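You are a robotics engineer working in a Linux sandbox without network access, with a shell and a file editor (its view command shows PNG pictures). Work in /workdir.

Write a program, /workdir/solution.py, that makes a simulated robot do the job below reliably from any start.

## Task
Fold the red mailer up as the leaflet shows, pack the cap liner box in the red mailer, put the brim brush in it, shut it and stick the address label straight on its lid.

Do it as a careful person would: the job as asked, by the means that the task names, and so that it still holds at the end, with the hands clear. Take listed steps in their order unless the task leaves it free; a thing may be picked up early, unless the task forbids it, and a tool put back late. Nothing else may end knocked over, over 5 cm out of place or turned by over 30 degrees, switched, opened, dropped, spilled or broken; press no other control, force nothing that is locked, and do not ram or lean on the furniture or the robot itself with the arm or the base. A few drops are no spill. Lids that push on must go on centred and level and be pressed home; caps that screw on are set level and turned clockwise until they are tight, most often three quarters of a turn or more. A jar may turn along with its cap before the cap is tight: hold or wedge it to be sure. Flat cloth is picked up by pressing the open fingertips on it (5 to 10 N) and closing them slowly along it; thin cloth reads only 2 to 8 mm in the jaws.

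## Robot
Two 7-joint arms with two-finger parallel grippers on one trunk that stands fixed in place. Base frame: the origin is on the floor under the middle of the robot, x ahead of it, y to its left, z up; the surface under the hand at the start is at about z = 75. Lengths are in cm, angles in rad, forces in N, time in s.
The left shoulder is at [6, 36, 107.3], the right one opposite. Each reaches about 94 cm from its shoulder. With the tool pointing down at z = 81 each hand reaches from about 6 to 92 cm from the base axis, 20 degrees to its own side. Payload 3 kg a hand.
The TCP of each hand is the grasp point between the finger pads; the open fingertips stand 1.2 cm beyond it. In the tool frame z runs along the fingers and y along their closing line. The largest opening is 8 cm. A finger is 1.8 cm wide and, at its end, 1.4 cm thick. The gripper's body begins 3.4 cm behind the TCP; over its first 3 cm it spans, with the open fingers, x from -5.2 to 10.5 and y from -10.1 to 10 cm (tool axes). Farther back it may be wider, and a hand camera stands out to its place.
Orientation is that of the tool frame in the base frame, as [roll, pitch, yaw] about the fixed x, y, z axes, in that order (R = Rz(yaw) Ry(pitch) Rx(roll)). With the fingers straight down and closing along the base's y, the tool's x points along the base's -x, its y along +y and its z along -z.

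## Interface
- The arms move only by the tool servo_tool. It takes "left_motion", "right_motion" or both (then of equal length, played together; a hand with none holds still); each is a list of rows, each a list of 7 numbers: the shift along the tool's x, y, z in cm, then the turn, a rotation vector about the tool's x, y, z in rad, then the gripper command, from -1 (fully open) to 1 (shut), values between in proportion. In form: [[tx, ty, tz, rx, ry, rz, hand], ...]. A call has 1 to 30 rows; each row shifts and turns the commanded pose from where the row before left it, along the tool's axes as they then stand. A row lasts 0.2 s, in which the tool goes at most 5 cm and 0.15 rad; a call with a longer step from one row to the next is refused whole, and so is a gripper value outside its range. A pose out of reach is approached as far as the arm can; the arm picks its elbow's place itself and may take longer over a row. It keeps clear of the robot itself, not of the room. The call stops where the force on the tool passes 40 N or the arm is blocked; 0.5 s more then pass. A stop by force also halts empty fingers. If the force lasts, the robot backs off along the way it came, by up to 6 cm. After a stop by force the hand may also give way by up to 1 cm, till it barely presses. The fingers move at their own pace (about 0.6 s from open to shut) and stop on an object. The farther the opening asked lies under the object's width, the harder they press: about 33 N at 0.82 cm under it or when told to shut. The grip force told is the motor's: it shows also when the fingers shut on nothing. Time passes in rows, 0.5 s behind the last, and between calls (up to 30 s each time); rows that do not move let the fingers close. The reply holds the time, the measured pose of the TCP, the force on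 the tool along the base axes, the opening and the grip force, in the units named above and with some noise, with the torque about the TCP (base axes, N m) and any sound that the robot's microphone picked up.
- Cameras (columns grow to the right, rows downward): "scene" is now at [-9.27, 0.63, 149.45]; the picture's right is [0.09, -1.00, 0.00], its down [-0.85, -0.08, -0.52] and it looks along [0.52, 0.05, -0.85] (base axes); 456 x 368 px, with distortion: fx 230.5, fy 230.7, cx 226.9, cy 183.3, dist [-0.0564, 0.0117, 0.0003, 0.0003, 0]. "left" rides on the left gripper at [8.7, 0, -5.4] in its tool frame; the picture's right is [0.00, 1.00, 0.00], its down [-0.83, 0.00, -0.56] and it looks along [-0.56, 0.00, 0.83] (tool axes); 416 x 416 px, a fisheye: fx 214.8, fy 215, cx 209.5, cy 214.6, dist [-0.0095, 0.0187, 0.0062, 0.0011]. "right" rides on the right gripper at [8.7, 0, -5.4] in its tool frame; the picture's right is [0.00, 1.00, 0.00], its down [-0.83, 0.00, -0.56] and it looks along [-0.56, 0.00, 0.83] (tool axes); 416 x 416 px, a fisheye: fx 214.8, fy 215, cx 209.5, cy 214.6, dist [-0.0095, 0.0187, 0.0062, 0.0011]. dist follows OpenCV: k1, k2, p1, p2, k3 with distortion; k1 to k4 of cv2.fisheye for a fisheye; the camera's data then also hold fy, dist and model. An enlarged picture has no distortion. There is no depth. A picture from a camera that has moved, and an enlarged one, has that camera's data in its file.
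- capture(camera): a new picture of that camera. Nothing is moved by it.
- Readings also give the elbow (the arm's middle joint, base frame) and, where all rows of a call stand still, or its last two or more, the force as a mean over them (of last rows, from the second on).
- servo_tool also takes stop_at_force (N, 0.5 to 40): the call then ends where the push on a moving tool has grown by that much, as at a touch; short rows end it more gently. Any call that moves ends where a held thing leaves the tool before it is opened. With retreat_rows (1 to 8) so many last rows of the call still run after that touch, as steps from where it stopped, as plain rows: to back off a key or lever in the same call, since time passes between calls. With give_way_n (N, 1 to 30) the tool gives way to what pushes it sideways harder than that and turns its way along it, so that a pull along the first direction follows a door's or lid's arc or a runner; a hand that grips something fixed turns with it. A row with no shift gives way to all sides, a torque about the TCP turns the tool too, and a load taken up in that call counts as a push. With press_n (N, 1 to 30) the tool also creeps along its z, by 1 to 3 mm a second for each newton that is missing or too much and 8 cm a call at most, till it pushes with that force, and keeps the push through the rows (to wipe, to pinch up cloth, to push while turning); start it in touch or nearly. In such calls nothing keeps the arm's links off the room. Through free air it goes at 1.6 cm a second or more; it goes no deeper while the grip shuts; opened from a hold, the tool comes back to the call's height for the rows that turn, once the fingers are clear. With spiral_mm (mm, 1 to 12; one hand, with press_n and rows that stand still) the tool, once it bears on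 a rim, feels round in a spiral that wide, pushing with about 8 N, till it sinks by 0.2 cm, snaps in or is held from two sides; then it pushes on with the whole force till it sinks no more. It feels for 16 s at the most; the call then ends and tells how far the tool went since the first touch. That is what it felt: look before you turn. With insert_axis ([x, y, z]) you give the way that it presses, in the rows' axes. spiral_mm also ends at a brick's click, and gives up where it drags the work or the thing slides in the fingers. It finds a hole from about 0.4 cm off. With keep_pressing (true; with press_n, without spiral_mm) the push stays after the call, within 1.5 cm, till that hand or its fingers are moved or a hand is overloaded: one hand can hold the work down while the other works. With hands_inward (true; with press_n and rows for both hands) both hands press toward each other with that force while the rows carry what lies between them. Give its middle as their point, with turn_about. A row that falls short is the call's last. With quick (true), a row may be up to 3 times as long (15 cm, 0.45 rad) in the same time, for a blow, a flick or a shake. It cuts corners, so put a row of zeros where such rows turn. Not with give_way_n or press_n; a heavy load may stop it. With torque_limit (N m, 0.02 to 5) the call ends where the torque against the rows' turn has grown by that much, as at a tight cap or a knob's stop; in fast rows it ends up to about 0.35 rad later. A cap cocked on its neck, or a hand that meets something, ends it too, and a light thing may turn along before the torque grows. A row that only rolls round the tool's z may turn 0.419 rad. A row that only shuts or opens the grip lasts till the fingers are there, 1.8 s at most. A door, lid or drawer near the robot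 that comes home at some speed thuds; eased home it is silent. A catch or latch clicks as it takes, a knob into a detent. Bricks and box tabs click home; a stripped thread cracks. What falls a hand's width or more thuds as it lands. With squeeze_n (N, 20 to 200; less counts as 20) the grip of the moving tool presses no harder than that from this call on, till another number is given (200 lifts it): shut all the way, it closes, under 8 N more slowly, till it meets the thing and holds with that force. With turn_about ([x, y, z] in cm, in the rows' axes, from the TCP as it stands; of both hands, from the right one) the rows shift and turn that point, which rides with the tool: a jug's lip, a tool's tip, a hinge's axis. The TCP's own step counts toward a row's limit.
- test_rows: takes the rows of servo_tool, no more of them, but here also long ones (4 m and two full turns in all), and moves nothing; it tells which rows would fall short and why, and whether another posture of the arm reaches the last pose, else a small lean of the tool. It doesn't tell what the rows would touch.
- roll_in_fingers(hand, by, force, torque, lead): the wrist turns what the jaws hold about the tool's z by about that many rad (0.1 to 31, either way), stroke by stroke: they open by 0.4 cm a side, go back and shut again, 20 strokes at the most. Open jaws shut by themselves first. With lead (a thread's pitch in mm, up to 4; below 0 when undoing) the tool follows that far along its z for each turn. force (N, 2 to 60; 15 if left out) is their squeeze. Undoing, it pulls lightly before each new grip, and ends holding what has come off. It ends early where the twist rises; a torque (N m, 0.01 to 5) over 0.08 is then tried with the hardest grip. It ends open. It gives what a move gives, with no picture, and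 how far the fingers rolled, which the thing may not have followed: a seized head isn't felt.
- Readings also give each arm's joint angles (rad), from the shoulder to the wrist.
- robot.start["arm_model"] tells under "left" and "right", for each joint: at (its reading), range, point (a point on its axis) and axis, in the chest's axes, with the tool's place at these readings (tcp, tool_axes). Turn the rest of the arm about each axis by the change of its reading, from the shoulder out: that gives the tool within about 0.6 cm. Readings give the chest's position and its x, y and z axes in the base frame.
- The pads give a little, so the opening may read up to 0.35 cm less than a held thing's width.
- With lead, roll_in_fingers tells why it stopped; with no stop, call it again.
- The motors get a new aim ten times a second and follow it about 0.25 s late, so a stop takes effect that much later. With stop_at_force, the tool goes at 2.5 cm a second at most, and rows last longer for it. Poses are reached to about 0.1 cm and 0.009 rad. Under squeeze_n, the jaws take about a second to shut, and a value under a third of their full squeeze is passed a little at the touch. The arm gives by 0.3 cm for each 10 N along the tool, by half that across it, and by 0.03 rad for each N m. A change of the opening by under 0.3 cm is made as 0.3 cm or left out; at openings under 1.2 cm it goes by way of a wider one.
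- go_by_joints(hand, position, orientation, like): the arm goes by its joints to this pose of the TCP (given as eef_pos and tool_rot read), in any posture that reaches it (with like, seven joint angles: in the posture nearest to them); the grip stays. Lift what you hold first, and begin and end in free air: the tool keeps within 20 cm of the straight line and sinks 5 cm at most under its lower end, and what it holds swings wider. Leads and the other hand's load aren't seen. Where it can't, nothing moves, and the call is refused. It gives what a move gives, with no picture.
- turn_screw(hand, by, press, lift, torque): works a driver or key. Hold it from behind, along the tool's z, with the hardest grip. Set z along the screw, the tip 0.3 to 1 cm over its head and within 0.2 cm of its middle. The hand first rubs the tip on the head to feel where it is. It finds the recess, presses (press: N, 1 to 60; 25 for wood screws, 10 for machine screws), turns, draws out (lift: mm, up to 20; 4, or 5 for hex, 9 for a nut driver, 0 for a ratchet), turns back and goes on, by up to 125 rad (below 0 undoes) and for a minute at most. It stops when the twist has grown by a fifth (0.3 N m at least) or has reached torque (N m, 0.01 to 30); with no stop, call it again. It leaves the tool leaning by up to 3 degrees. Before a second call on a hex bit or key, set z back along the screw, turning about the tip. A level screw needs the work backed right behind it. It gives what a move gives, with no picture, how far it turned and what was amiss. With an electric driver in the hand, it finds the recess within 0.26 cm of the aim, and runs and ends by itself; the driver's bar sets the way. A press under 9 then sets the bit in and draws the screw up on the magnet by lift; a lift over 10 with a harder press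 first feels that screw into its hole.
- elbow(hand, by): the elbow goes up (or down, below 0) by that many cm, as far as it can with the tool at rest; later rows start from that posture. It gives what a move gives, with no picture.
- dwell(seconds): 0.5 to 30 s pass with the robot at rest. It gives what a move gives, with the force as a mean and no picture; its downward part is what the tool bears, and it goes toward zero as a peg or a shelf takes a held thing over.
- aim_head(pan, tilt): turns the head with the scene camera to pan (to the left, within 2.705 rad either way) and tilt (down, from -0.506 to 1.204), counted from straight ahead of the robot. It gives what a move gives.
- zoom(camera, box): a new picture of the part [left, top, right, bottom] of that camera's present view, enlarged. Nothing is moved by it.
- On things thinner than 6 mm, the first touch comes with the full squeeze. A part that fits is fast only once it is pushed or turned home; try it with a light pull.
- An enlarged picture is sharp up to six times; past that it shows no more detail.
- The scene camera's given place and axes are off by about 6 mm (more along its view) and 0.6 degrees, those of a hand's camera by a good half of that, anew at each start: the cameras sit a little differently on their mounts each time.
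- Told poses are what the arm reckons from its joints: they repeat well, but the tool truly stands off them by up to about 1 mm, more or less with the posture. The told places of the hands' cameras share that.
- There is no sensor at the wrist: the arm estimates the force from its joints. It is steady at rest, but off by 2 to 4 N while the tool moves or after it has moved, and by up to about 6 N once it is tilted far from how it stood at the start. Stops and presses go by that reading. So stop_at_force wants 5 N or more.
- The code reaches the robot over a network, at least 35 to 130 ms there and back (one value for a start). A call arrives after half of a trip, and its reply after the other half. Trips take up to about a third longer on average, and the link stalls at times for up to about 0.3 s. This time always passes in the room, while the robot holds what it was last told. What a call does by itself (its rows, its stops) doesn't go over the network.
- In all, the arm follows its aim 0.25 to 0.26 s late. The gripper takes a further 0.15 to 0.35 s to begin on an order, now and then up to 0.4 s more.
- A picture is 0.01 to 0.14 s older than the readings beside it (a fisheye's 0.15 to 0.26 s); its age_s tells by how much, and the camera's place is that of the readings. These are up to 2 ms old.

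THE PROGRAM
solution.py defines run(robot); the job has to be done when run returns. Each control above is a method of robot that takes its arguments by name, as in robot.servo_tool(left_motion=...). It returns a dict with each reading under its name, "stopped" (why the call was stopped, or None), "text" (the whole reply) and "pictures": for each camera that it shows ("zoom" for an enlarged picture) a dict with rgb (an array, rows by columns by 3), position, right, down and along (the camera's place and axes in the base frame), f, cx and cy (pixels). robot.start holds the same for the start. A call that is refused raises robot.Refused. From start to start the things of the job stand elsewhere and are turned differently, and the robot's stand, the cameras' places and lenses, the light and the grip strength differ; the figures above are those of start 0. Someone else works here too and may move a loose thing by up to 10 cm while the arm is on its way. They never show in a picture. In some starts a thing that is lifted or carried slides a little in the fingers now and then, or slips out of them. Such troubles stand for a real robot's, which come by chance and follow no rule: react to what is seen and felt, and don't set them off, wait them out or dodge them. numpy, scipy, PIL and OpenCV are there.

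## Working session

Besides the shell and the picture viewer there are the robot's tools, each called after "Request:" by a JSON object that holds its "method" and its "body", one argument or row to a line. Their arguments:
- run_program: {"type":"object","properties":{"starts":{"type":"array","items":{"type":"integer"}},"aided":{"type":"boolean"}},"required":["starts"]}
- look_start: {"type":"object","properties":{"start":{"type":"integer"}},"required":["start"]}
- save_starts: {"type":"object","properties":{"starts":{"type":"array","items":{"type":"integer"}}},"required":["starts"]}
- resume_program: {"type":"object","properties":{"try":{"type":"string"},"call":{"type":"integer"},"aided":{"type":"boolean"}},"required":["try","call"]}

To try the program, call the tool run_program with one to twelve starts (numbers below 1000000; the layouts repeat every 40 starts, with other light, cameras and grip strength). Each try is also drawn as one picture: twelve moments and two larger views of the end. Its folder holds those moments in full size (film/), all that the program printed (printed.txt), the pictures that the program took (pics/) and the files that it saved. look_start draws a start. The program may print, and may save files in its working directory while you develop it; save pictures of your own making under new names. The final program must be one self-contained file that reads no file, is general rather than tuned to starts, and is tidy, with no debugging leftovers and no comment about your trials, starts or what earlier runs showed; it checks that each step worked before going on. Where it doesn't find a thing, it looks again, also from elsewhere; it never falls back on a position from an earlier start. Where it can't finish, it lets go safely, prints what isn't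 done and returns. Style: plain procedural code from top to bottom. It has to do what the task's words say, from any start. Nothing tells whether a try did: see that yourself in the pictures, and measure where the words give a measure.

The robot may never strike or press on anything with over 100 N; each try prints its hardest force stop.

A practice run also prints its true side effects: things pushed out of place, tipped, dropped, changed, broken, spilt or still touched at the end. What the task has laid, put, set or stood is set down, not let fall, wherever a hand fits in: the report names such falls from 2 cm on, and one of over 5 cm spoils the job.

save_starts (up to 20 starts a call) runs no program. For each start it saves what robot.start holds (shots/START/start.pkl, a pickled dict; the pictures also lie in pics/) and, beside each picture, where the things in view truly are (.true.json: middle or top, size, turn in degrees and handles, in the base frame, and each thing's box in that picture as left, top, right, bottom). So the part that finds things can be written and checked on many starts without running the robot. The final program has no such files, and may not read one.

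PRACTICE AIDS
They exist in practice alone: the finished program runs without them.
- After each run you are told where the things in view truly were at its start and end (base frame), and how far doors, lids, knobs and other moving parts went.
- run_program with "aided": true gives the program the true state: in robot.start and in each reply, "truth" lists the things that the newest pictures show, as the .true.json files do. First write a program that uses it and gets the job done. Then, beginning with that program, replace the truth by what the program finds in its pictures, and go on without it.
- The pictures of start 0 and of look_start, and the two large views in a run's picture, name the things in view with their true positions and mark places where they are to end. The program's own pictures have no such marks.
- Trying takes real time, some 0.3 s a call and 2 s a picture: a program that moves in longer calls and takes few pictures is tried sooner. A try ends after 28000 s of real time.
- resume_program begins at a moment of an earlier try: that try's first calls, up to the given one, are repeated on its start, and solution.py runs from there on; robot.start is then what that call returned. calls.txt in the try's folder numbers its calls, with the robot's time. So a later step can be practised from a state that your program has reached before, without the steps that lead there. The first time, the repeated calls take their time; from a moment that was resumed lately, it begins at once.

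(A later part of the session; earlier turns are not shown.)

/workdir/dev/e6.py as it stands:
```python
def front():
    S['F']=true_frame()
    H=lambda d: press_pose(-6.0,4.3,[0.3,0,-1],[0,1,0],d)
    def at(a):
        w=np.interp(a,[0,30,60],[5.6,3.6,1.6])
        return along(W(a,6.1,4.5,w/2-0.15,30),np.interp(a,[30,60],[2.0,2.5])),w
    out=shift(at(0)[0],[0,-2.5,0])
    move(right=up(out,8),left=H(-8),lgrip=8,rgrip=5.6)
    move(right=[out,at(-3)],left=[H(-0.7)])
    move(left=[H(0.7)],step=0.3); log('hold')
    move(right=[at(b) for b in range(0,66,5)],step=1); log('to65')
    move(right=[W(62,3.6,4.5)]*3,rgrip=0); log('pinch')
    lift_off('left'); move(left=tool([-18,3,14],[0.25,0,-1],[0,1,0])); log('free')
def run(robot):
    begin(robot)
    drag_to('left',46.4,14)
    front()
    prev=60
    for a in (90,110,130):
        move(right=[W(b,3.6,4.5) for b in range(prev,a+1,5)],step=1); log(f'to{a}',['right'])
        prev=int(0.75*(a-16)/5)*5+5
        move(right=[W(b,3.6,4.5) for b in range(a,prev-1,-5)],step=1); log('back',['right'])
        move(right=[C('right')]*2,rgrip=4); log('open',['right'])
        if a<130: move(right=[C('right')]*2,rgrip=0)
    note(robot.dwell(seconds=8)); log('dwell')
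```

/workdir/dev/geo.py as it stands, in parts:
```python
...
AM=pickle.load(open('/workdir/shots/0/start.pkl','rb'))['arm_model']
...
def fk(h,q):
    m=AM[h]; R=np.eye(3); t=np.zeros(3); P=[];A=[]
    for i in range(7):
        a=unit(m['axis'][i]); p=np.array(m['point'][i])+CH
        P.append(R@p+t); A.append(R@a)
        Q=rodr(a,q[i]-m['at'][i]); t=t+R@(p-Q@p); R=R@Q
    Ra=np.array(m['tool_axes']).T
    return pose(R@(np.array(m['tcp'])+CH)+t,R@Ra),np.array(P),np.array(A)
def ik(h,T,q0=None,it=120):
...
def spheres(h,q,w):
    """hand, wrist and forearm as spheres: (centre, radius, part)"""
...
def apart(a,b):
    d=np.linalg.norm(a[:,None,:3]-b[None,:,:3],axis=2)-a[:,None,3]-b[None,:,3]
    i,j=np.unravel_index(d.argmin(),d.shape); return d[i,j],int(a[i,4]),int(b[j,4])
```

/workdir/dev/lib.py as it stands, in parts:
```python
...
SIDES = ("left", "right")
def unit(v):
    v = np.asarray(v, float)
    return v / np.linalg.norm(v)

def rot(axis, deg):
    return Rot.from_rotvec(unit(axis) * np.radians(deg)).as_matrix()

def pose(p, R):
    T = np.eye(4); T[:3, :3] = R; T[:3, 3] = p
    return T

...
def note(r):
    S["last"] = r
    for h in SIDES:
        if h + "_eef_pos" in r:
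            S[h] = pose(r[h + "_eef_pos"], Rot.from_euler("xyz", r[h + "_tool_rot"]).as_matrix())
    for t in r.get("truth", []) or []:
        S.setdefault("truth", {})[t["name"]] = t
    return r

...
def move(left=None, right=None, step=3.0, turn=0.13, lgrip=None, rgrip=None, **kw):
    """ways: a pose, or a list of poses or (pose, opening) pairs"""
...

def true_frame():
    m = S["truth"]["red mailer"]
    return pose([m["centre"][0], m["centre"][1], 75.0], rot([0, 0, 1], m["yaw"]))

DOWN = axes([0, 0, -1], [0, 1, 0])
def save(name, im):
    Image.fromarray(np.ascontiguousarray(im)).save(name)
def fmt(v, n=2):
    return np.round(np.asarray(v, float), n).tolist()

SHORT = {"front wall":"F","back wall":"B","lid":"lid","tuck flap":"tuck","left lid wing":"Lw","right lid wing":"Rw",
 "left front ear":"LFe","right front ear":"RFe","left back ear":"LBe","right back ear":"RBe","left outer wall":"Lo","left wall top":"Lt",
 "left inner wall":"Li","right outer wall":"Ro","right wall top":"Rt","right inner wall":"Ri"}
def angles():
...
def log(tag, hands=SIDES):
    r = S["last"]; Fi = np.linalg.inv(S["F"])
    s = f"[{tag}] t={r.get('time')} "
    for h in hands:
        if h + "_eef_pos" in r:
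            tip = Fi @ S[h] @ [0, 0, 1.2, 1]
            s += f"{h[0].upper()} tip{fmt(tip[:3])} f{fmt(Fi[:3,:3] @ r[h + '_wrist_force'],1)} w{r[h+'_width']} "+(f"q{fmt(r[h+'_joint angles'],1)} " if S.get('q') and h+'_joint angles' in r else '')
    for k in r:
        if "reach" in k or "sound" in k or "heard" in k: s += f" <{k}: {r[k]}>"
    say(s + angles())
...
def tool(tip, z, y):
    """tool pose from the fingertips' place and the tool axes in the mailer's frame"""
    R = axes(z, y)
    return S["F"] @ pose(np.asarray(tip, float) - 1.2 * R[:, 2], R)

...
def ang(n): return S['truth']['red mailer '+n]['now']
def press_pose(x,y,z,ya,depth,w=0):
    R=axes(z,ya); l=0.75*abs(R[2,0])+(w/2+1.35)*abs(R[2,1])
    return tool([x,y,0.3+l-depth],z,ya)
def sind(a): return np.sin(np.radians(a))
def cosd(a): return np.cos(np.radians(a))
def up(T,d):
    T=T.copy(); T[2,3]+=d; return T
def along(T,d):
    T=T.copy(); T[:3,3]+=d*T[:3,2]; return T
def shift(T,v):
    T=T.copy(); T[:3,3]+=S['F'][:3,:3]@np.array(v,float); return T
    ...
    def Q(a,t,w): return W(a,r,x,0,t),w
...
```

```bash
cd /workdir/dev; cat > sim.py <<'EOF'
"""local mock-up: rigid panels with yielding hinges, two compliant hands"""
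import sys,os,json,glob,importlib.util,mujoco
from geo import *
from scipy.spatial import ConvexHull
def rect(x0,x1,y0,y1): return [(x0,y0),(x1,y0),(x1,y1),(x0,y1)]
PAN=[('base',None,None,None,rect(-8.32,8.32,-4.9,4.9),0),
 ('front wall','base',(0,-4.9),(-1,0),rect(-8.15,8.15,-11,-4.9),16.3),
 ('back wall','base',(0,4.9),(1,0),rect(-8.15,8.15,4.9,11),16.3),
 ('lid','back wall',(0,11),(1,0),rect(-7.35,7.35,11,20.46),14.7),
 ('tuck flap','lid',(0,20.46),(1,0),[(-6.8,20.46),(6.8,20.46),(6.8,24.3),(6.2,25.6),(4.8,26.1),(-4.8,26.1),(-6.2,25.6),(-6.8,24.3)],13.6)]
for s,n in ((-1,'left'),(1,'right')):
    m=lambda P,t=1:[(s*x,t*y) for x,y in P]; ear=[(8,5.25),(12.2,5.25),(12.55,5.6),(12.55,9.3),(10.1,10.75),(8,10.85)]
    PAN+=[(n+' front ear','front wall',(8*s,-8),(0,-s),m(ear,-1),5.6),(n+' back ear','back wall',(8*s,8),(0,-s),m(ear),5.6),
     (n+' outer wall','base',(8.32*s,0),(0,-s),m(rect(8.32,14.43,-5.07,5.07)),10),(n+' wall top',n+' outer wall',(14.43*s,0),(0,-s),m(rect(14.43,15.1,-4.65,4.65)),9.3),
     (n+' inner wall',n+' wall top',(15.1*s,0),(0,-s),m([(15.1,-4.62),(21.03,-4.35),(21.03,4.35),(15.1,4.62)]),9.3),
     (n+' lid wing','lid',(7.2*s,15),(0,-s),m([(7.2,11.3),(8.6,11.75),(10.1,12.8),(11.4,14),(12.5,15.4),(12.5,18.1),(7.2,19.9)]),8.6)]
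FING=[(x*a,y,z) for a in (-1,1) for x,y,z in ((0.88,0,1.2),(0.88,0.8,1.2),(0.6,1.35,1.2),(0.9,1.45,0.2),(1.0,2.6,-2.4),(1.05,2.6,-4),(1.05,0,-4))]
BODY=[(x*a,y*b,z) for a in (-1,1) for b in (-1,1) for x,y,z in ((2.0,10,-3.4),(2.6,10.2,-4.6),(3.1,9,-7.5),(3.1,9,-10))]
def cyl(r,z0,z1): return [(r*np.cos(t),r*np.sin(t),z) for t in np.arange(12)*np.pi/6 for z in (z0,z1)]
HAND={'body':BODY,'wrist':cyl(4.5,-11.5,-16),'arm':cyl(5,-16,-28),'cam':[(9.4+a*1.7,b*2.1,-6.4+c*1.7) for a in (-1,1) for b in (-1,1) for c in (-1,1)],
  'bracket':[(x,b*.7,z+c*.5) for x,z in ((3,-10),(8,-7.5)) for b in (-1,1) for c in (-1,1)]}
v=lambda a:' '.join(f'{x:.5f}' for x in np.ravel(a))
class Sim:
    class Refused(Exception): pass
    def __init__(s,at=(54.5,14.4,-91),edge=40,ang={},k=1.0,hard=0.54,mu=0.8,neg=-40,card=0.4):
        s.mesh={}; s.hard=hard
        def geom(n,V,extra): s.mesh[n]=np.array(V,float)/100; return f'<geom name="{n}" type="mesh" mesh="{n}" {extra}/>'
        def body(p,org):
            n,_,h,ax,P,L=p; h=h or (0,0)
            j='<freejoint/>' if not L else f'<joint name="{n}" axis="{ax[0]} {ax[1]} 0" stiffness="{0.8*k*L/16.3}" damping="0.004" armature="2e-5" range="{neg} 178"/>'
            g=geom(n,[(x-h[0],y-h[1],z) for x,y in P for z in (-.15,.15)],f'density="200" friction="{card}"')
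            pos=f'pos="{v([(h[0]-org[0])/100,(h[1]-org[1])/100,0])}"' if L else f'pos="{at[0]/100} {at[1]/100} 0.7515" euler="0 0 {at[2]}"'
            return f'<body name="{n}" {pos}>{j}{g}'+''.join(body(c,h) for c in PAN if c[1]==n)+'</body>'
        w=body(PAN[0],(0,0))
        for h in SIDES:
            w+=f'<body name="{h}" gravcomp="1"><freejoint/><inertial pos="0 0 0" mass="1" diaginertia=".01 .01 .01"/>'+''.join(geom(h[0].upper()+'.'+n,V,'friction="0.4"') for n,V in HAND.items())
            for sg,n in ((1,'+'),(-1,'-')):
                w+=f'<body gravcomp="1"><joint name="{h}{n}" type="slide" axis="0 {sg} 0" range="0 0.04" damping="150" armature="0.3"/>'+geom(h[0].upper()+n,[(x,sg*y,z) for x,y,z in FING],f'friction="{mu}" condim="4"')+'</body>'
            w+='</body>'
        x=f'<mujoco><option timestep="0.001" integrator="implicitfast" cone="elliptic" impratio="5"/><default><geom solref="0.003 1" solimp="0.98 0.999 0.0005"/></default><asset>'+''.join(f'<mesh name="{n}" vertex="{v(V)}"/>' for n,V in s.mesh.items())+f'</asset><worldbody><geom name="table" type="box" size=".4 1 .013" pos="{edge/100+.4} 0 .737" friction=".5"/>{w}</worldbody><equality>'
        x+=''.join(f'<joint joint1="{h}+" joint2="{h}-" solref="0.003 1"/>' for h in SIDES)+''.join(f'<joint name="{h}{i}" joint1="{h} {n}" polycoef="1.5708 0 0 0 0" active="false" solref="0.02 1"/>' for h in SIDES for i,n in enumerate(('outer wall','wall top','inner wall')))+'</equality><contact>'+''.join(f'<exclude body1="{h} outer wall" body2="{h} inner wall"/>' for h in SIDES)+'</contact></mujoco>'
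        s.m=m=mujoco.MjModel.from_xml_string(x); s.d=d=mujoco.MjData(m)
        s.names=[p[0] for p in PAN[1:]]; s.qa=np.array([m.joint(n).qposadr[0] for n in s.names])
        for n,a in ang.items(): d.qpos[m.joint(n).qposadr[0]]=m.qpos_spring[m.joint(n).qposadr[0]]=np.radians(a)
        st=pickle.load(open('/workdir/shots/12/start.pkl','rb'))
        s.q={h:np.array(st[h+'_joint angles']) for h in SIDES}; s.T={h:fk(h,s.q[h])[0] for h in SIDES}; s.w={h:8. for h in SIDES}
        s.ix={h:(m.jnt_qposadr[m.body(h).jntadr[0]],m.jnt_dofadr[m.body(h).jntadr[0]],m.body(h).id) for h in SIDES}
        for h in SIDES:
            a=s.ix[h][0]; d.qpos[a:a+3]=s.T[h][:3,3]/100; d.qpos[a+3:a+7]=Rot.from_matrix(s.T[h][:3,:3]).as_quat()[[3,0,1,2]]; d.qpos[a+7:a+9]=.04
        s.f={h:np.zeros(3) for h in SIDES}; s.touch={}; s.miss=(0,); s.near=(99,); s.sq={h:33 for h in SIDES}; s.sound=''; s.frames=[]
        mujoco.mj_forward(m,d); s.start=s.reply()
    def real(s,h):
        b=s.ix[h][2]; return pose(s.d.xpos[b]*100,s.d.xmat[b].reshape(3,3))
    def run(s,T1,w1,dur):
        m,d=s.m,s.d; n=int(dur/0.004); e=np.zeros(3); f6=np.zeros(6); T0=dict(s.T); tq={}
        for h in SIDES: tq[h]=[Rot.from_matrix(T[h][:3,:3]).as_quat()[[3,0,1,2]] for T in (T0,T1)]; tq[h][1]*=np.sign(tq[h][0]@tq[h][1])
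        for i in range(n):
            u=(i+1)/n
            for h in SIDES:
                a,b,B=s.ix[h]; R=d.xmat[B].reshape(3,3); p=(T0[h][:3,3]*(1-u)+T1[h][:3,3]*u)/100
                dp=p-d.qpos[a:a+3]; F=5000*dp-1700*R[:,2]*(R[:,2]@dp); s.f[h]=-F+130*d.qvel[b:b+3]
                q=tq[h][0]*(1-u)+tq[h][1]*u; mujoco.mju_subQuat(e,q/np.linalg.norm(q),d.qpos[a+3:a+7])
                d.qfrc_applied[b:b+3]=F-130*d.qvel[b:b+3]; d.qfrc_applied[b+3:b+6]=33*e-1.1*d.qvel[b+3:b+6]
                wc=s.w[h]*(1-u)+w1[h]*u; d.qfrc_applied[b+6:b+8]=np.clip(40*(wc-(0.6 if wc<0.01 else 0)-200*d.qpos[a+7]),-s.sq[h],33)
            mujoco.mj_step(m,d,4)
            th=d.qpos[s.qa]; p=m.qpos_spring[s.qa]; y=0.28
            m.qpos_spring[s.qa]=np.minimum(np.maximum(p,np.where(th>y,(th-y)/(1+s.hard),th-y)),np.where(th<-y,(th+y)/(1+s.hard),th+y))
            if i%10==0:
                now={}
                for k in range(d.ncon):
                    c=d.contact[k]; a,b=m.geom(c.geom1).name,m.geom(c.geom2).name
                    if b[0] in 'LR': a,b=b,a
                    if a[0] in 'LR' and not(a[0]==b[0]): mujoco.mj_contactForce(m,d,k,f6); now[a,b]=now.get((a,b),0)+f6[0]
                for k,f in now.items():
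                    if f>0.2: s.touch[k]=max(s.touch.get(k,0),f)
                for h in SIDES:
                    A=[np.degrees(d.joint(f'{h} {n}').qpos[0]) for n in ('outer wall','wall top','inner wall')]
                    if not d.eq_active[m.eq(h+'0').id] and abs(A[0]-90)<6 and abs(sum(A)-270)<6:
                        for j in range(3): d.eq_active[m.eq(f'{h}{j}').id]=1
                        s.sound='click'
        s.T=dict(T1); s.w=dict(w1)
    def reply(s,stop=None):
        d=s.d; r={'stopped':stop,'time':round(d.time,1),'text':''}; R=d.body('base').xmat.reshape(3,3)
        r['truth']=[{'name':'red mailer','centre':fmt(d.body('base').xpos*100,1),'yaw':round(np.degrees(np.arctan2(R[1,0],R[0,0]))),'tilt':round(np.degrees(np.arccos(min(1,R[2,2]))))}]+[{'name':'red mailer '+n,'now':np.degrees(d.qpos[a])} for n,a in zip(s.names,s.qa)]
        for h in SIDES:
            T=s.real(h); r[h+'_eef_pos']=T[:3,3].tolist(); r[h+'_tool_rot']=Rot.from_matrix(T[:3,:3]).as_euler('xyz').tolist(); r[h+'_wrist_force']=s.f[h].copy(); r[h+'_width']=round(200*d.qpos[s.ix[h][0]+7],2); r[h+'_joint angles']=s.q[h]
        if s.sound: r['sound']=s.sound; s.sound=''
        return r
    def servo_tool(s,left_motion=None,right_motion=None,stop_at_force=40,press_n=None,squeeze_n=None,**kw):
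        M={'left':left_motion,'right':right_motion}; stop=None
        for i in range(len(left_motion or right_motion)):
            T=dict(s.T); w=dict(s.w)
            for h,m in M.items():
                if m:
                    r=m[i]; T[h]=T[h]@pose(r[:3],Rot.from_rotvec(r[3:6]).as_matrix()); w[h]=(1-r[6])*4
                    if squeeze_n: s.sq[h]=min(33,squeeze_n)
                    if press_n: T[h]=along(T[h],np.clip(0.02*(press_n+s.f[h]@T[h][:3,2]),-.3,.3))
                    s.q[h],e=ik(h,T[h],s.q[h],40); s.miss=max(s.miss,(round(e[0]+e[1]*20,1),h))
            s.near=min(s.near,apart(*(spheres(h,s.q[h],w[h]) for h in SIDES)))
            s.run(T,w,0.2+max(0,max(abs(w[h]-s.w[h]) for h in SIDES)/13-.2))
            if any(M[h] and np.linalg.norm(s.f[h])>stop_at_force for h in SIDES): stop='force'; break
        s.run(s.T,s.w,0.3)
        return s.reply(stop)
    def dwell(s,seconds): s.run(s.T,s.w,min(seconds,1)); return s.reply()
    def report(s):
        t='      '+' '.join(f'{a}:{SHORT.get(b,b)}={f:.0f}' for (a,b),f in sorted(s.touch.items()))+(f' MISS{s.miss[1]}{s.miss[0]}' if s.miss[0]>.15 else '')+(f' near{s.near[0]:.1f}{s.near[1:]}' if s.near[0]<1.5 else '')
        s.touch={}; s.miss=(0,); s.near=(99,); return t
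    def draw(s,tag,F,views=((-60,25),(0,0),(-90,0))):
        out=[]
        for az,el in views:
            n=F[:3,:3]@[cosd(el)*cosd(az),cosd(el)*sind(az),sind(el)]; r=unit(np.cross([0,0,1],n)); u=np.cross(n,r); Z=np.full((260,330),-1e9); im=np.full((260,330,3),235,np.uint8)
            Y,X=np.mgrid[:260,:330]
            for g,V in s.mesh.items():
                b=s.m.geom(g).bodyid[0]; P=(V@s.d.xmat[b].reshape(3,3).T+s.d.xpos[b])*100-F[:3,3]-[0,0,9]; Q=np.c_[165+7*P@r,130-7*P@u,7*P@n]; H=ConvexHull(Q)
                col=np.array((90,120,220) if g[0]=='L' else (90,190,110) if g[0]=='R' else (230,70,60))
                for t,e in zip(H.simplices,H.equations):
                    if e[2]<1e-3: continue
                    k=np.zeros((260,330),np.uint8); cv2.fillConvexPoly(k,np.int32(Q[t,:2]*16),1,8,4); k=k>0
                    z=np.clip(-(e[0]*X[k]+e[1]*Y[k]+e[3])/e[2],Q[t,2].min(),Q[t,2].max()); ok=z>Z[k]; yy,xx=Y[k][ok],X[k][ok]; Z[yy,xx]=z[ok]; im[yy,xx]=col*(0.55+0.3*e[2]-0.2*e[1]+0.12*e[0])
            im[(abs(np.diff(Z,axis=0,prepend=0))>6)|(abs(np.diff(Z,axis=1,prepend=0))>6)]=30
            cv2.putText(im,tag,(3,14),0,.5,(0,0,0),1); out.append(im)
        s.frames.append(np.vstack(out)); save('/workdir/m.png',np.hstack(s.frames[-6:]))
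def load(*files):
    g={}; exec(''.join(open('/workdir/dev/'+f).read() for f in ('lib.py',)+files),g); return g
def play(g,sim,fn='run',quiet=False,draw=()):
    g['say']=(lambda *a:None) if quiet else print; g['shot']=lambda *a,**k:None; L=g.setdefault('_log',g['log'])
    def log(tag,*a):
        L(tag,*a); t=sim.report()
        if t.strip() and not quiet: print(t)
        if tag in draw: sim.draw(tag,g['S']['F'])
    g['log']=log; g['S'].clear(); g['begin'](sim); g['S']['F']=g['true_frame']()
    return fn() if callable(fn) else g[fn](sim)
EOF
cat > t1.py <<'EOF'
from sim import *
g=load('e6.py'); t=time.time()
play(g,Sim(at=(47.5,14,-90)),lambda:(g['front'](),g['move'](right=[g['W'](b,3.6,4.5) for b in range(60,131,5)],step=1),g['log']('130')),draw=('hold','to65','130'))
print(time.time()-t)
EOF
python3 t1.py
```

```text
[hold] t=6.1 L tip[-6.01, 4.3, 0.55] f[2.9, -0.0, 25.2] w8.0 R tip[4.5, -7.7, -0.58] f[0.0, -0.0, -0.0] w5.6 @[47.5, 14.0, 75.2] -90 t0 
      L+:B=13 L-:base=13
[to65] t=9.2 L tip[-6.04, 4.37, 0.55] f[1.4, 3.4, 25.2] w8.0 R tip[4.57, -5.88, 3.84] f[3.5, -9.6, -1.3] w1.71 @[47.7, 13.9, 75.2] -89 t0 F=60
      L+:B=14 L-:base=16 R+:F=11
[pinch] t=10.1 L tip[-6.06, 4.34, 0.55] f[0.9, 2.0, 25.0] w8.0 R tip[4.47, -6.53, 3.47] f[-1.4, 3.0, 5.3] w0.27 @[47.7, 14.0, 75.2] -89 t0 F=61
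      L+:B=13 L-:base=15 R+:F=33 R-:F=38
[free] t=12.9 L tip[-18.0, 3.0, 14.0] f[-0.0, 0.0, 0.0] w8.0 R tip[4.5, -6.61, 3.46] f[0.2, -1.3, 4.1] w0.28 @[47.6, 13.9, 75.2] -90 t0 F=61
      L+:B=12 L-:base=13 R+:F=38 R-:F=41
[130] t=16.2 L tip[-18.0, 3.0, 14.0] f[0.0, 0.0, 0.0] w8.0 R tip[4.5, -2.56, 3.09] f[-0.0, -1.2, 7.5] w0.29 @[47.6, 13.9, 75.2] -90 t1 F=128 B=1
      R+:F=39 R-:F=35
8.688368082046509
```

View /workdir/m.png

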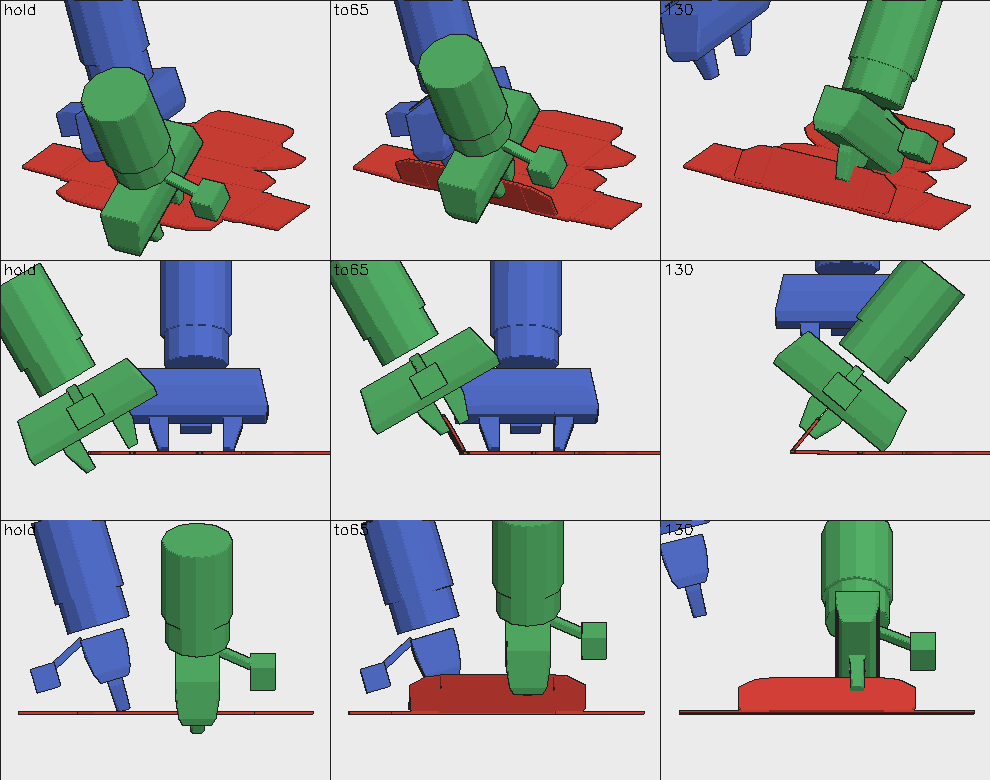

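View /workdir/dev/lay0.png

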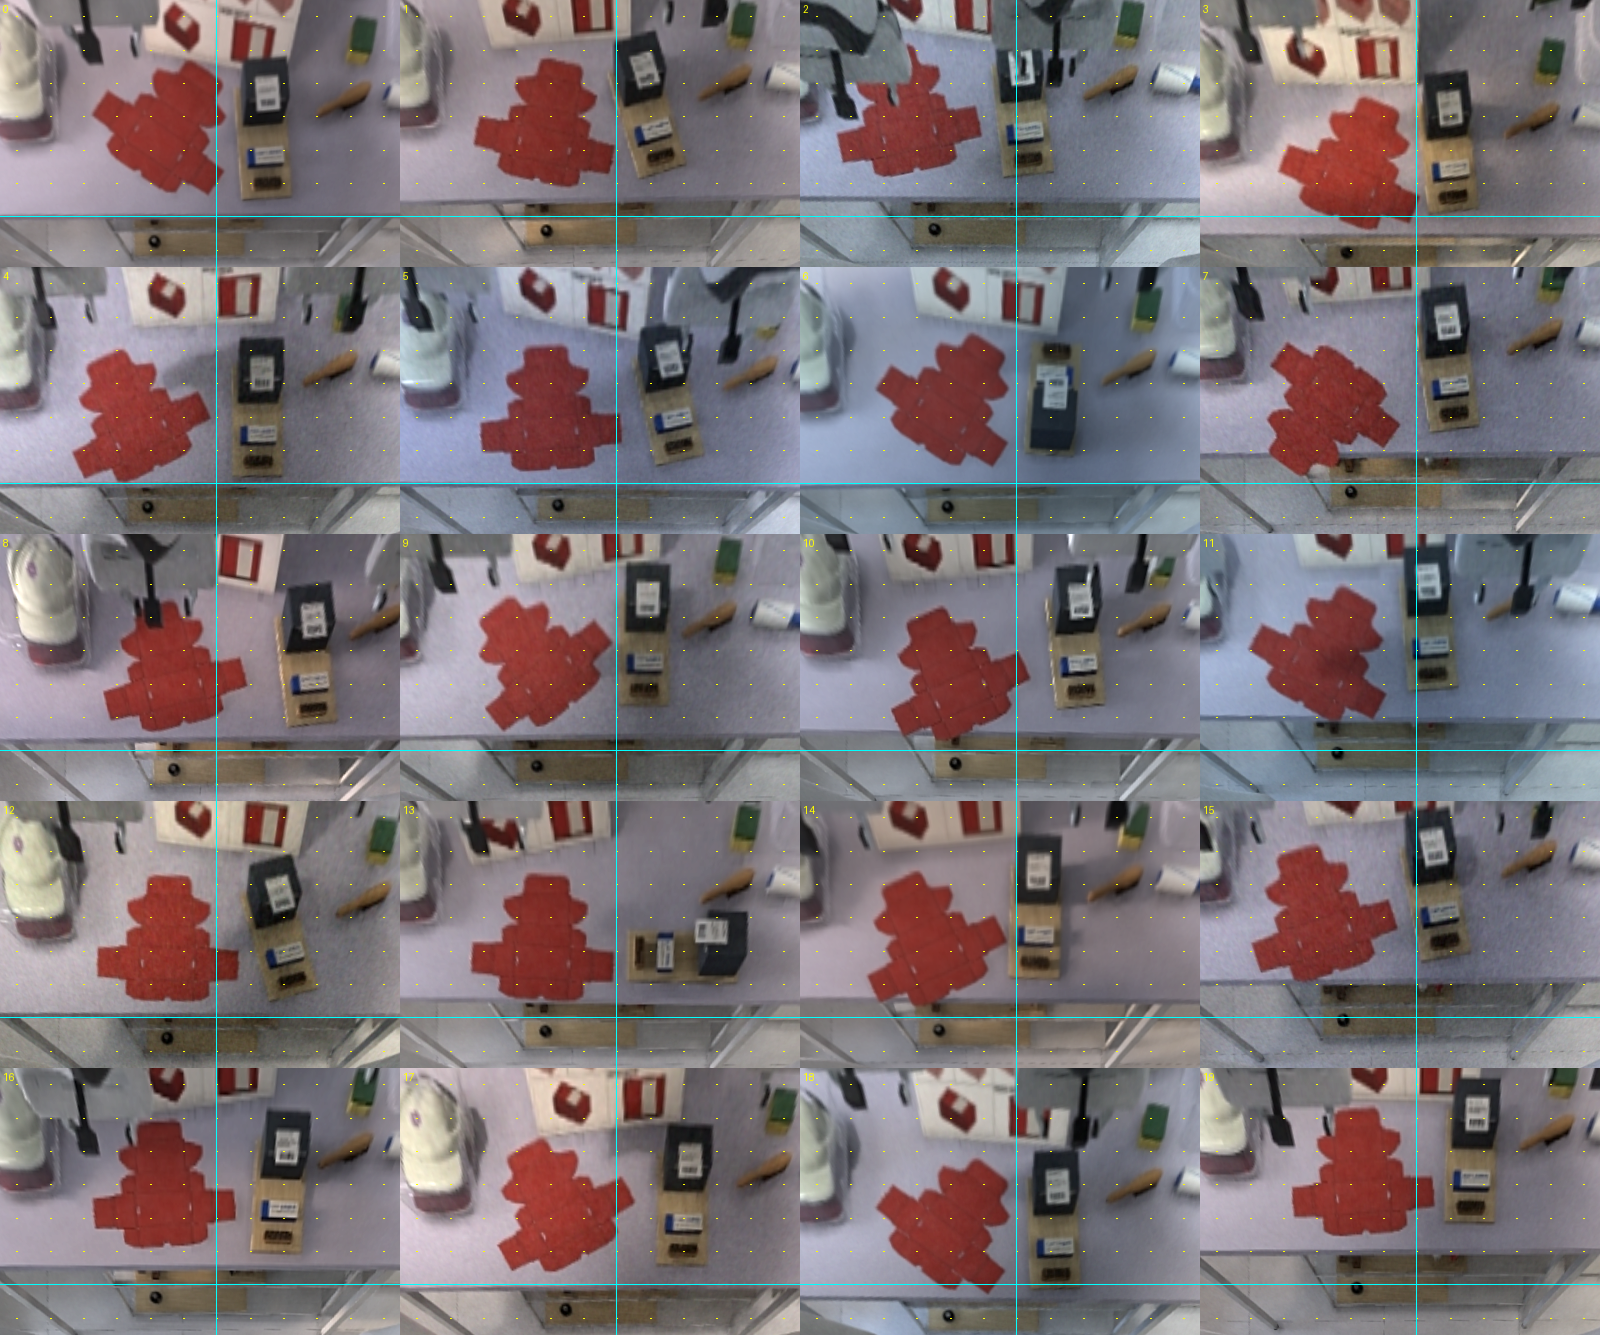

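```bash
cd /workdir/dev; cat > s1.py <<'EOF'

def side_hold(h, depth=0.7):
    s = 1 if h == 'right' else -1
    H = lambda d: press_pose(14.5*s, 0, [-0.36*s, 0, -1], [0, -s, 0], d)
    move(**{h: [(H(-10), 7), H(-0.6)]}); move(**{h: H(depth)}, step=0.3); log('hold', [h])
def post(y, z, cam, lean=0, x=1.5):
    """long axis along X; (y,z) is the leading lower edge; cam=+1: camera to the rear, pushing to the front"""
    zz = np.array([0, -cam*sind(lean), -cosd(lean)]); xx = np.array([0, cam*cosd(lean), -sind(lean)])
    return tool(np.array([x, y, z]) + 0.85*xx, zz, np.cross(zz, xx))
def on_wall(a, r, s, lean=0):
    """s=-1 front, +1 back"""
    return post(s*(4.9 + r*cosd(a) + 0.15*sind(a)), 0.15 + r*sind(a) - 0.15*cosd(a), s, lean)
def crease_front(top):
    way = [post(-12, 2, -1), post(-9, 2.6, -1), post(-6.5, 4.4, -1)] + [on_wall(a, np.interp(a, [90, 157], [5.3, 4.9]), -1) for a in np.linspace(90, top, 10)]
    move(left=[up(way[0], 9), way[0]], lgrip=7)
    move(left=way + [way[-1]], step=1); log('F')
    move(left=way[:2:-1] + [post(-8, 5.5, -1), post(-8, 12, -1)], step=1.5); log('Frel', [])
def lift_lid():
    P = lambda e, R, dz: post(4.9 + R*cosd(e), R*sind(e) + dz, 1)
    move(left=[post(28, 10, 1), post(28, 0.5, 1)], lgrip=7); move(left=[post(27.5, -0.05, 1), post(25.85, -0.05, 1)], step=0.5); log('touch')
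    move(left=[P(4, 20.95, -0.1), P(10, 20.9, -0.3), P(20, 20.7, -0.8)], step=0.7); log('e20', ['left'])
    move(left=[P(30, 20.3, -1), P(45, 19.8, -1.2)], step=1.2); log('e45', ['left'])
    move(left=[P(60, 19.2, -1.2), P(80, 18.5, -1.2), P(95, 17.5, -1)], step=1.5); log('e95', ['left'])
def crease_back(top):
    way = [on_wall(a, np.interp(a, [105, 157], [5.2, 4.9]), 1, np.interp(a, [105, 140], [15, 0])) for a in np.linspace(105, top, 8)]
    move(left=[post(3.5, 13, 1, 8), post(4.2, 9, 1, 15), post(4.0, 6.5, 1, 15), way[0]], step=1); log('b105')
    move(left=way + [way[-1]], step=1); log('B')
    move(left=way[::-1] + [post(7, 5.3, 1, 15), post(12, 8, 1, 10)], step=1.2); log('Brel', [])
EOF
cat > t1.py <<'EOF'
from sim import *
g=load('s1.py'); globals().update(g)
play(g,Sim(at=(52,14,-90),ang={'front wall':35}),lambda:(side_hold('right'),crease_front(157),lift_lid(),crease_back(157)),draw=('F','e20','e45','e95','b105','B'))
EOF
python3 t1.py
```

```text
[hold] t=5.0 R tip[14.53, 0.0, 0.58] f[-2.4, 0.0, 25.2] w7.0 @[52.0, 14.0, 75.2] -90 t0 F=35 Rt=-1 Ri=1
      R+:Ri=15 R-:Ri=15
[F] t=12.2 L tip[1.52, -1.46, 3.0] f[-1.0, -8.3, 26.0] w7.0 R tip[14.6, 0.07, 0.59] f[0.5, 3.3, 25.3] w7.02 @[53.8, 14.0, 75.2] -96 t0 F=137 LFe=-3 RFe=-3 Rt=-1 Ri=1
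      L+:F=5 L-:F=25 R+:Ri=18 R-:Ri=15 R-:Rt=10 near-0.8(1, 5)
[Frel] t=15.9 @[54.2, 14.0, 75.2] -97 t0 F=79 Ri=1
      L-:F=25 R+:Ri=16 R-:Ri=8 R-:Rt=13 near-1.3(1, 5)
[touch] t=23.5 L tip[1.5, 26.83, 0.29] f[-0.2, 5.9, 10.7] w7.0 R tip[14.59, -0.02, 0.58] f[0.4, -1.2, 25.1] w7.0 @[54.2, 14.0, 75.2] -97 t0 F=79 Ri=1
      L+:tuck=14 L-:tuck=16 R+:Ri=14 R-:Rt=16 near-1.0(1, 5)
[e20] t=26.0 L tip[1.5, 25.2, 6.28] f[0.0, 0.0, 0.0] w7.0 @[54.2, 14.0, 75.2] -97 t0 F=79
      L+:tuck=4 L-:tuck=4 R+:Ri=12 R-:Rt=13
[e45] t=27.9 L tip[1.5, 19.75, 12.8] f[0.0, 0.0, 0.0] w7.0 @[54.2, 14.0, 75.2] -97 t0 F=79
      R+:Ri=13 R-:Rt=13
[e95] t=30.8 L tip[1.5, 4.22, 16.43] f[0.0, 0.0, -0.0] w7.0 @[54.2, 14.0, 75.2] -97 t0 F=79
      R+:Ri=13 R-:Rt=13
[b105] t=33.9 L tip[1.5, 4.52, 4.99] f[-0.0, -0.0, -0.0] w7.0 R tip[14.59, 0.0, 0.58] f[0.3, -0.1, 24.5] w7.0 @[54.3, 14.0, 75.2] -97 t0 F=79
      R+:Ri=13 R-:Rt=13
[B] t=36.0 L tip[1.5, 1.3, 2.2] f[-0.0, 0.0, -0.0] w7.0 R tip[14.59, 0.0, 0.58] f[0.3, -0.1, 24.5] w7.0 @[54.3, 14.0, 75.2] -97 t0 F=79
      R+:Ri=13 R-:Rt=13
[Brel] t=39.5 @[54.3, 14.0, 75.2] -98 t0 F=79
      R+:Ri=13 R-:Rt=13
```

```bash
cd /workdir/dev; python3 - <<'EOF'
import re
s=open('s1.py').read()
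s=s.replace("""[post(-12, 2, -1), post(-9, 2.6, -1), post(-6.5, 4.4, -1)] + [on_wall(a, np.interp(a, [90, 157], [5.3, 4.9]), -1) for a in np.linspace(90, top, 10)]""",
"""[post(-12, 2.4, -1), post(-9, 3.4, -1), post(-7, 5.0, -1), post(-6, 5.6, -1)] + [on_wall(a, np.interp(a, [90, 130, 157], [5.5, 4.9, 4.9]), -1) for a in np.linspace(90, top, 10)]""")
s=s.replace("[up(way[0], 9), way[0]]","[shift(way[0], [-8, 0, 9]), way[0]]").replace("post(-8, 12, -1)]","post(-8, 12, -1, 0, -6)]").replace("[post(28, 10, 1), ","[post(10, 12, 1, 0, -8), post(28, 8, 1, 0, -3), ")
open('s1.py','w').write(s)
EOF
cat > t1.py <<'EOF'
from sim import *
g=load('s1.py'); globals().update(g)
for mu in (0.6,):
  for d in (0.7,0.95):
    play(g,Sim(at=(52,14,-90),ang={'front wall':35},mu=mu),lambda:(side_hold('right',d),crease_front(157)))
play(g,Sim(at=(52,14,-90),ang={'front wall':90}),lambda:(side_hold('right',0.95),lift_lid(),crease_back(157)),draw=('e20','e45','e95','b105','B','Brel'))
EOF
python3 t1.py | sed 's/R+:Ri=[0-9]* //; s/R-:R[it]=[0-9]*//g'
```

```text
[hold] t=5.0 R tip[14.53, 0.0, 0.58] f[-2.4, 0.0, 25.2] w7.0 @[52.0, 14.0, 75.2] -90 t0 F=35 Ri=1
      
[F] t=12.4 L tip[1.54, -1.56, 3.06] f[0.1, -13.5, 28.1] w7.02 R tip[14.58, 0.04, 0.58] f[-0.4, 1.8, 25.4] w7.0 @[53.3, 14.0, 75.2] -94 t0 F=139 LFe=-5 RFe=-5 Rt=-1 Ri=1
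      L+:F=6 L-:F=30 
[Frel] t=16.7 @[53.7, 14.0, 75.2] -96 t0 F=80
      L-:F=30  
[hold] t=5.2 R tip[14.55, 0.0, 0.58] f[-2.9, 0.0, 33.8] w7.0 @[52.0, 14.0, 75.2] -90 t0 F=35 Rt=-1 Ri=1
      
[F] t=12.6 L tip[1.53, -1.58, 3.1] f[-0.1, -14.4, 29.3] w7.01 R tip[14.61, 0.04, 0.58] f[-0.4, 1.9, 33.8] w7.0 @[53.1, 14.0, 75.2] -94 t0 F=139 LFe=-5 RFe=-5 Rt=-1 Ri=1
      L+:F=5 L-:F=31 
[Frel] t=16.9 @[53.5, 14.0, 75.2] -95 t0 F=80 Rt=-1 Ri=1
      L+:F=3 L-:F=31  
[hold] t=5.2 R tip[14.55, 0.0, 0.57] f[-2.7, 0.0, 32.8] w7.0 @[52.0, 14.0, 75.2] -90 t0 F=90 Rt=-1 Ri=1
      
[touch] t=14.3 L tip[1.44, 26.85, 0.0] f[-3.2, 7.4, 1.7] w7.03 R tip[14.62, -0.02, 0.57] f[0.4, -1.1, 33.4] w7.0 @[51.9, 13.9, 75.2] -90 t0 F=90 Rt=-1 Ri=1
      L+:table=4 L+:tuck=2 L-:table=11 L-:tuck=8  MISSleft84.0 near-1.0(5, 5)
[e20] t=16.8 L tip[1.43, 25.36, 6.34] f[-3.6, 7.7, 1.9] w7.03 @[51.6, 13.9, 75.2] -89 t0 F=90 B=6 lid=13 tuck=8 Lo=-1 Rt=-1 Ri=1
      L+:table=1 L+:tuck=2 L-:tuck=7  MISSleft29.4
[e45] t=18.7 L tip[1.46, 19.86, 12.92] f[-1.9, 5.4, 4.0] w7.02 @[51.3, 13.9, 75.2] -88 t0 F=90 B=7 lid=42 tuck=15 Rt=-1 Ri=1
      L+:tuck=4 L-:tuck=7  MISSleft19.3
[e95] t=21.6 L tip[1.59, 4.26, 16.56] f[4.1, 1.8, 4.3] w7.04 @[51.1, 13.9, 75.2] -87 t1 F=90 B=28 lid=78 tuck=22 Lo=1 Ro=-2 Rt=1 Ri=1
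      L+:tuck=5 L-:tuck=3 R+:Rt=2  MISSleft17.8
[b105] t=24.7 L tip[1.49, 4.49, 5.41] f[0.2, -3.4, 14.5] w7.0 R tip[14.6, 0.0, 0.58] f[-0.5, 0.1, 33.1] w7.0 @[51.1, 13.9, 75.2] -87 t0 F=90 lid=96 tuck=135 Rt=-1 Ri=1
      L+:tuck=8 L-:tuck=17  MISSleft17.7
[B] t=26.8 L tip[1.53, 1.33, 2.47] f[1.7, 1.2, 8.7] w7.0 R tip[14.61, -0.0, 0.58] f[-0.4, -0.2, 33.2] w7.0 @[51.1, 13.9, 75.2] -87 t0 F=90 B=5 lid=95 tuck=110 Rt=-1 Ri=1
      L-:tuck=14 L.body:tuck=9 L.cam:lid=10  MISSleft15.9
[Brel] t=30.3 @[51.9, 14.0, 75.2] -90 t0 F=90 lid=47 tuck=72 Rt=-1 Ri=1
      L-:tuck=1 L.body:tuck=31 L.cam:lid=22  MISSleft18.6
```

```bash
cd /workdir/dev; cat > t2.py <<'EOF'
from geo import *
for h in SIDES:
    print(h,np.round(AM[h]['range'],2).tolist())
    for d in (-90,90):
        T=pose([52,14,85],rot([0,0,1],d)@DOWN); q,e=ik(h,T); print(d,'cam dir',fmt(T[:3,0],0),fmt(q,2),fmt(e))
# reach: max lean for camera-rear / side-by-side
def best(h,T):
    out=[]
    for q3 in (0,-0.7,0.7):
        for q7 in (-2.5,-1,1):
            q0=np.array(AM[h]['at'],float); q0[2]+=q3; q0[6]=q7; q,e=ik(h,T,q0,60); out.append(e[0]+20*e[1])
            if out[-1]<0.1: return 0
    return min(out)
for h,cam,dx,dy,z in (('left',0,7,0,80),('right',-90,2,-4.5,88)):
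  for xc in (43,50,57):
    s=''
    for yc in (4,14,25):
        ok=[l for l in (0,10,20,30,40,50) if best(h,pose([xc+dx,yc+dy,z],rot([0,1,0],l)@rot([0,0,1],cam+180)@DOWN))<0.1]
        s+=f'  y{yc}: {max(ok) if ok else None}'
    print(h,xc,s)
EOF
python3 t2.py
```

```text
left [[-2.86, 2.86], [-1.73, 1.73], [-2.86, 2.86], [0.1, 3.04], [-2.86, 2.86], [-0.58, 3.12], [-3.65, 2.08]]
-90 cam dir [-0.0, 1.0, 0.0] [0.3, 0.28, 0.13, 2.37, -0.08, 0.5, -1.07] [0.0, 0.0]
90 cam dir [-0.0, -1.0, 0.0] [0.32, 0.28, 0.12, 2.37, -0.07, 0.5, 2.06] [0.0, 0.0]
right [[-2.86, 2.86], [-1.73, 1.73], [-2.86, 2.86], [0.1, 3.04], [-2.86, 2.86], [-0.58, 3.12], [-3.65, 2.08]]
-90 cam dir [-0.0, 1.0, 0.0] [1.35, 0.79, -0.62, 1.66, 0.56, 0.88, 2.07] [0.0, 0.0]
90 cam dir [-0.0, -1.0, 0.0] [0.51, 0.71, 0.36, 1.67, -0.32, 0.82, -0.56] [0.0, 0.0]
left 43   y4: 50  y14: 50  y25: 50
left 50   y4: 50  y14: 50  y25: 50
left 57   y4: 40  y14: 50  y25: 50
right 43   y4: 50  y14: 50  y25: 50
right 50   y4: 50  y14: 50  y25: 30
right 57   y4: 50  y14: 30  y25: 10
```

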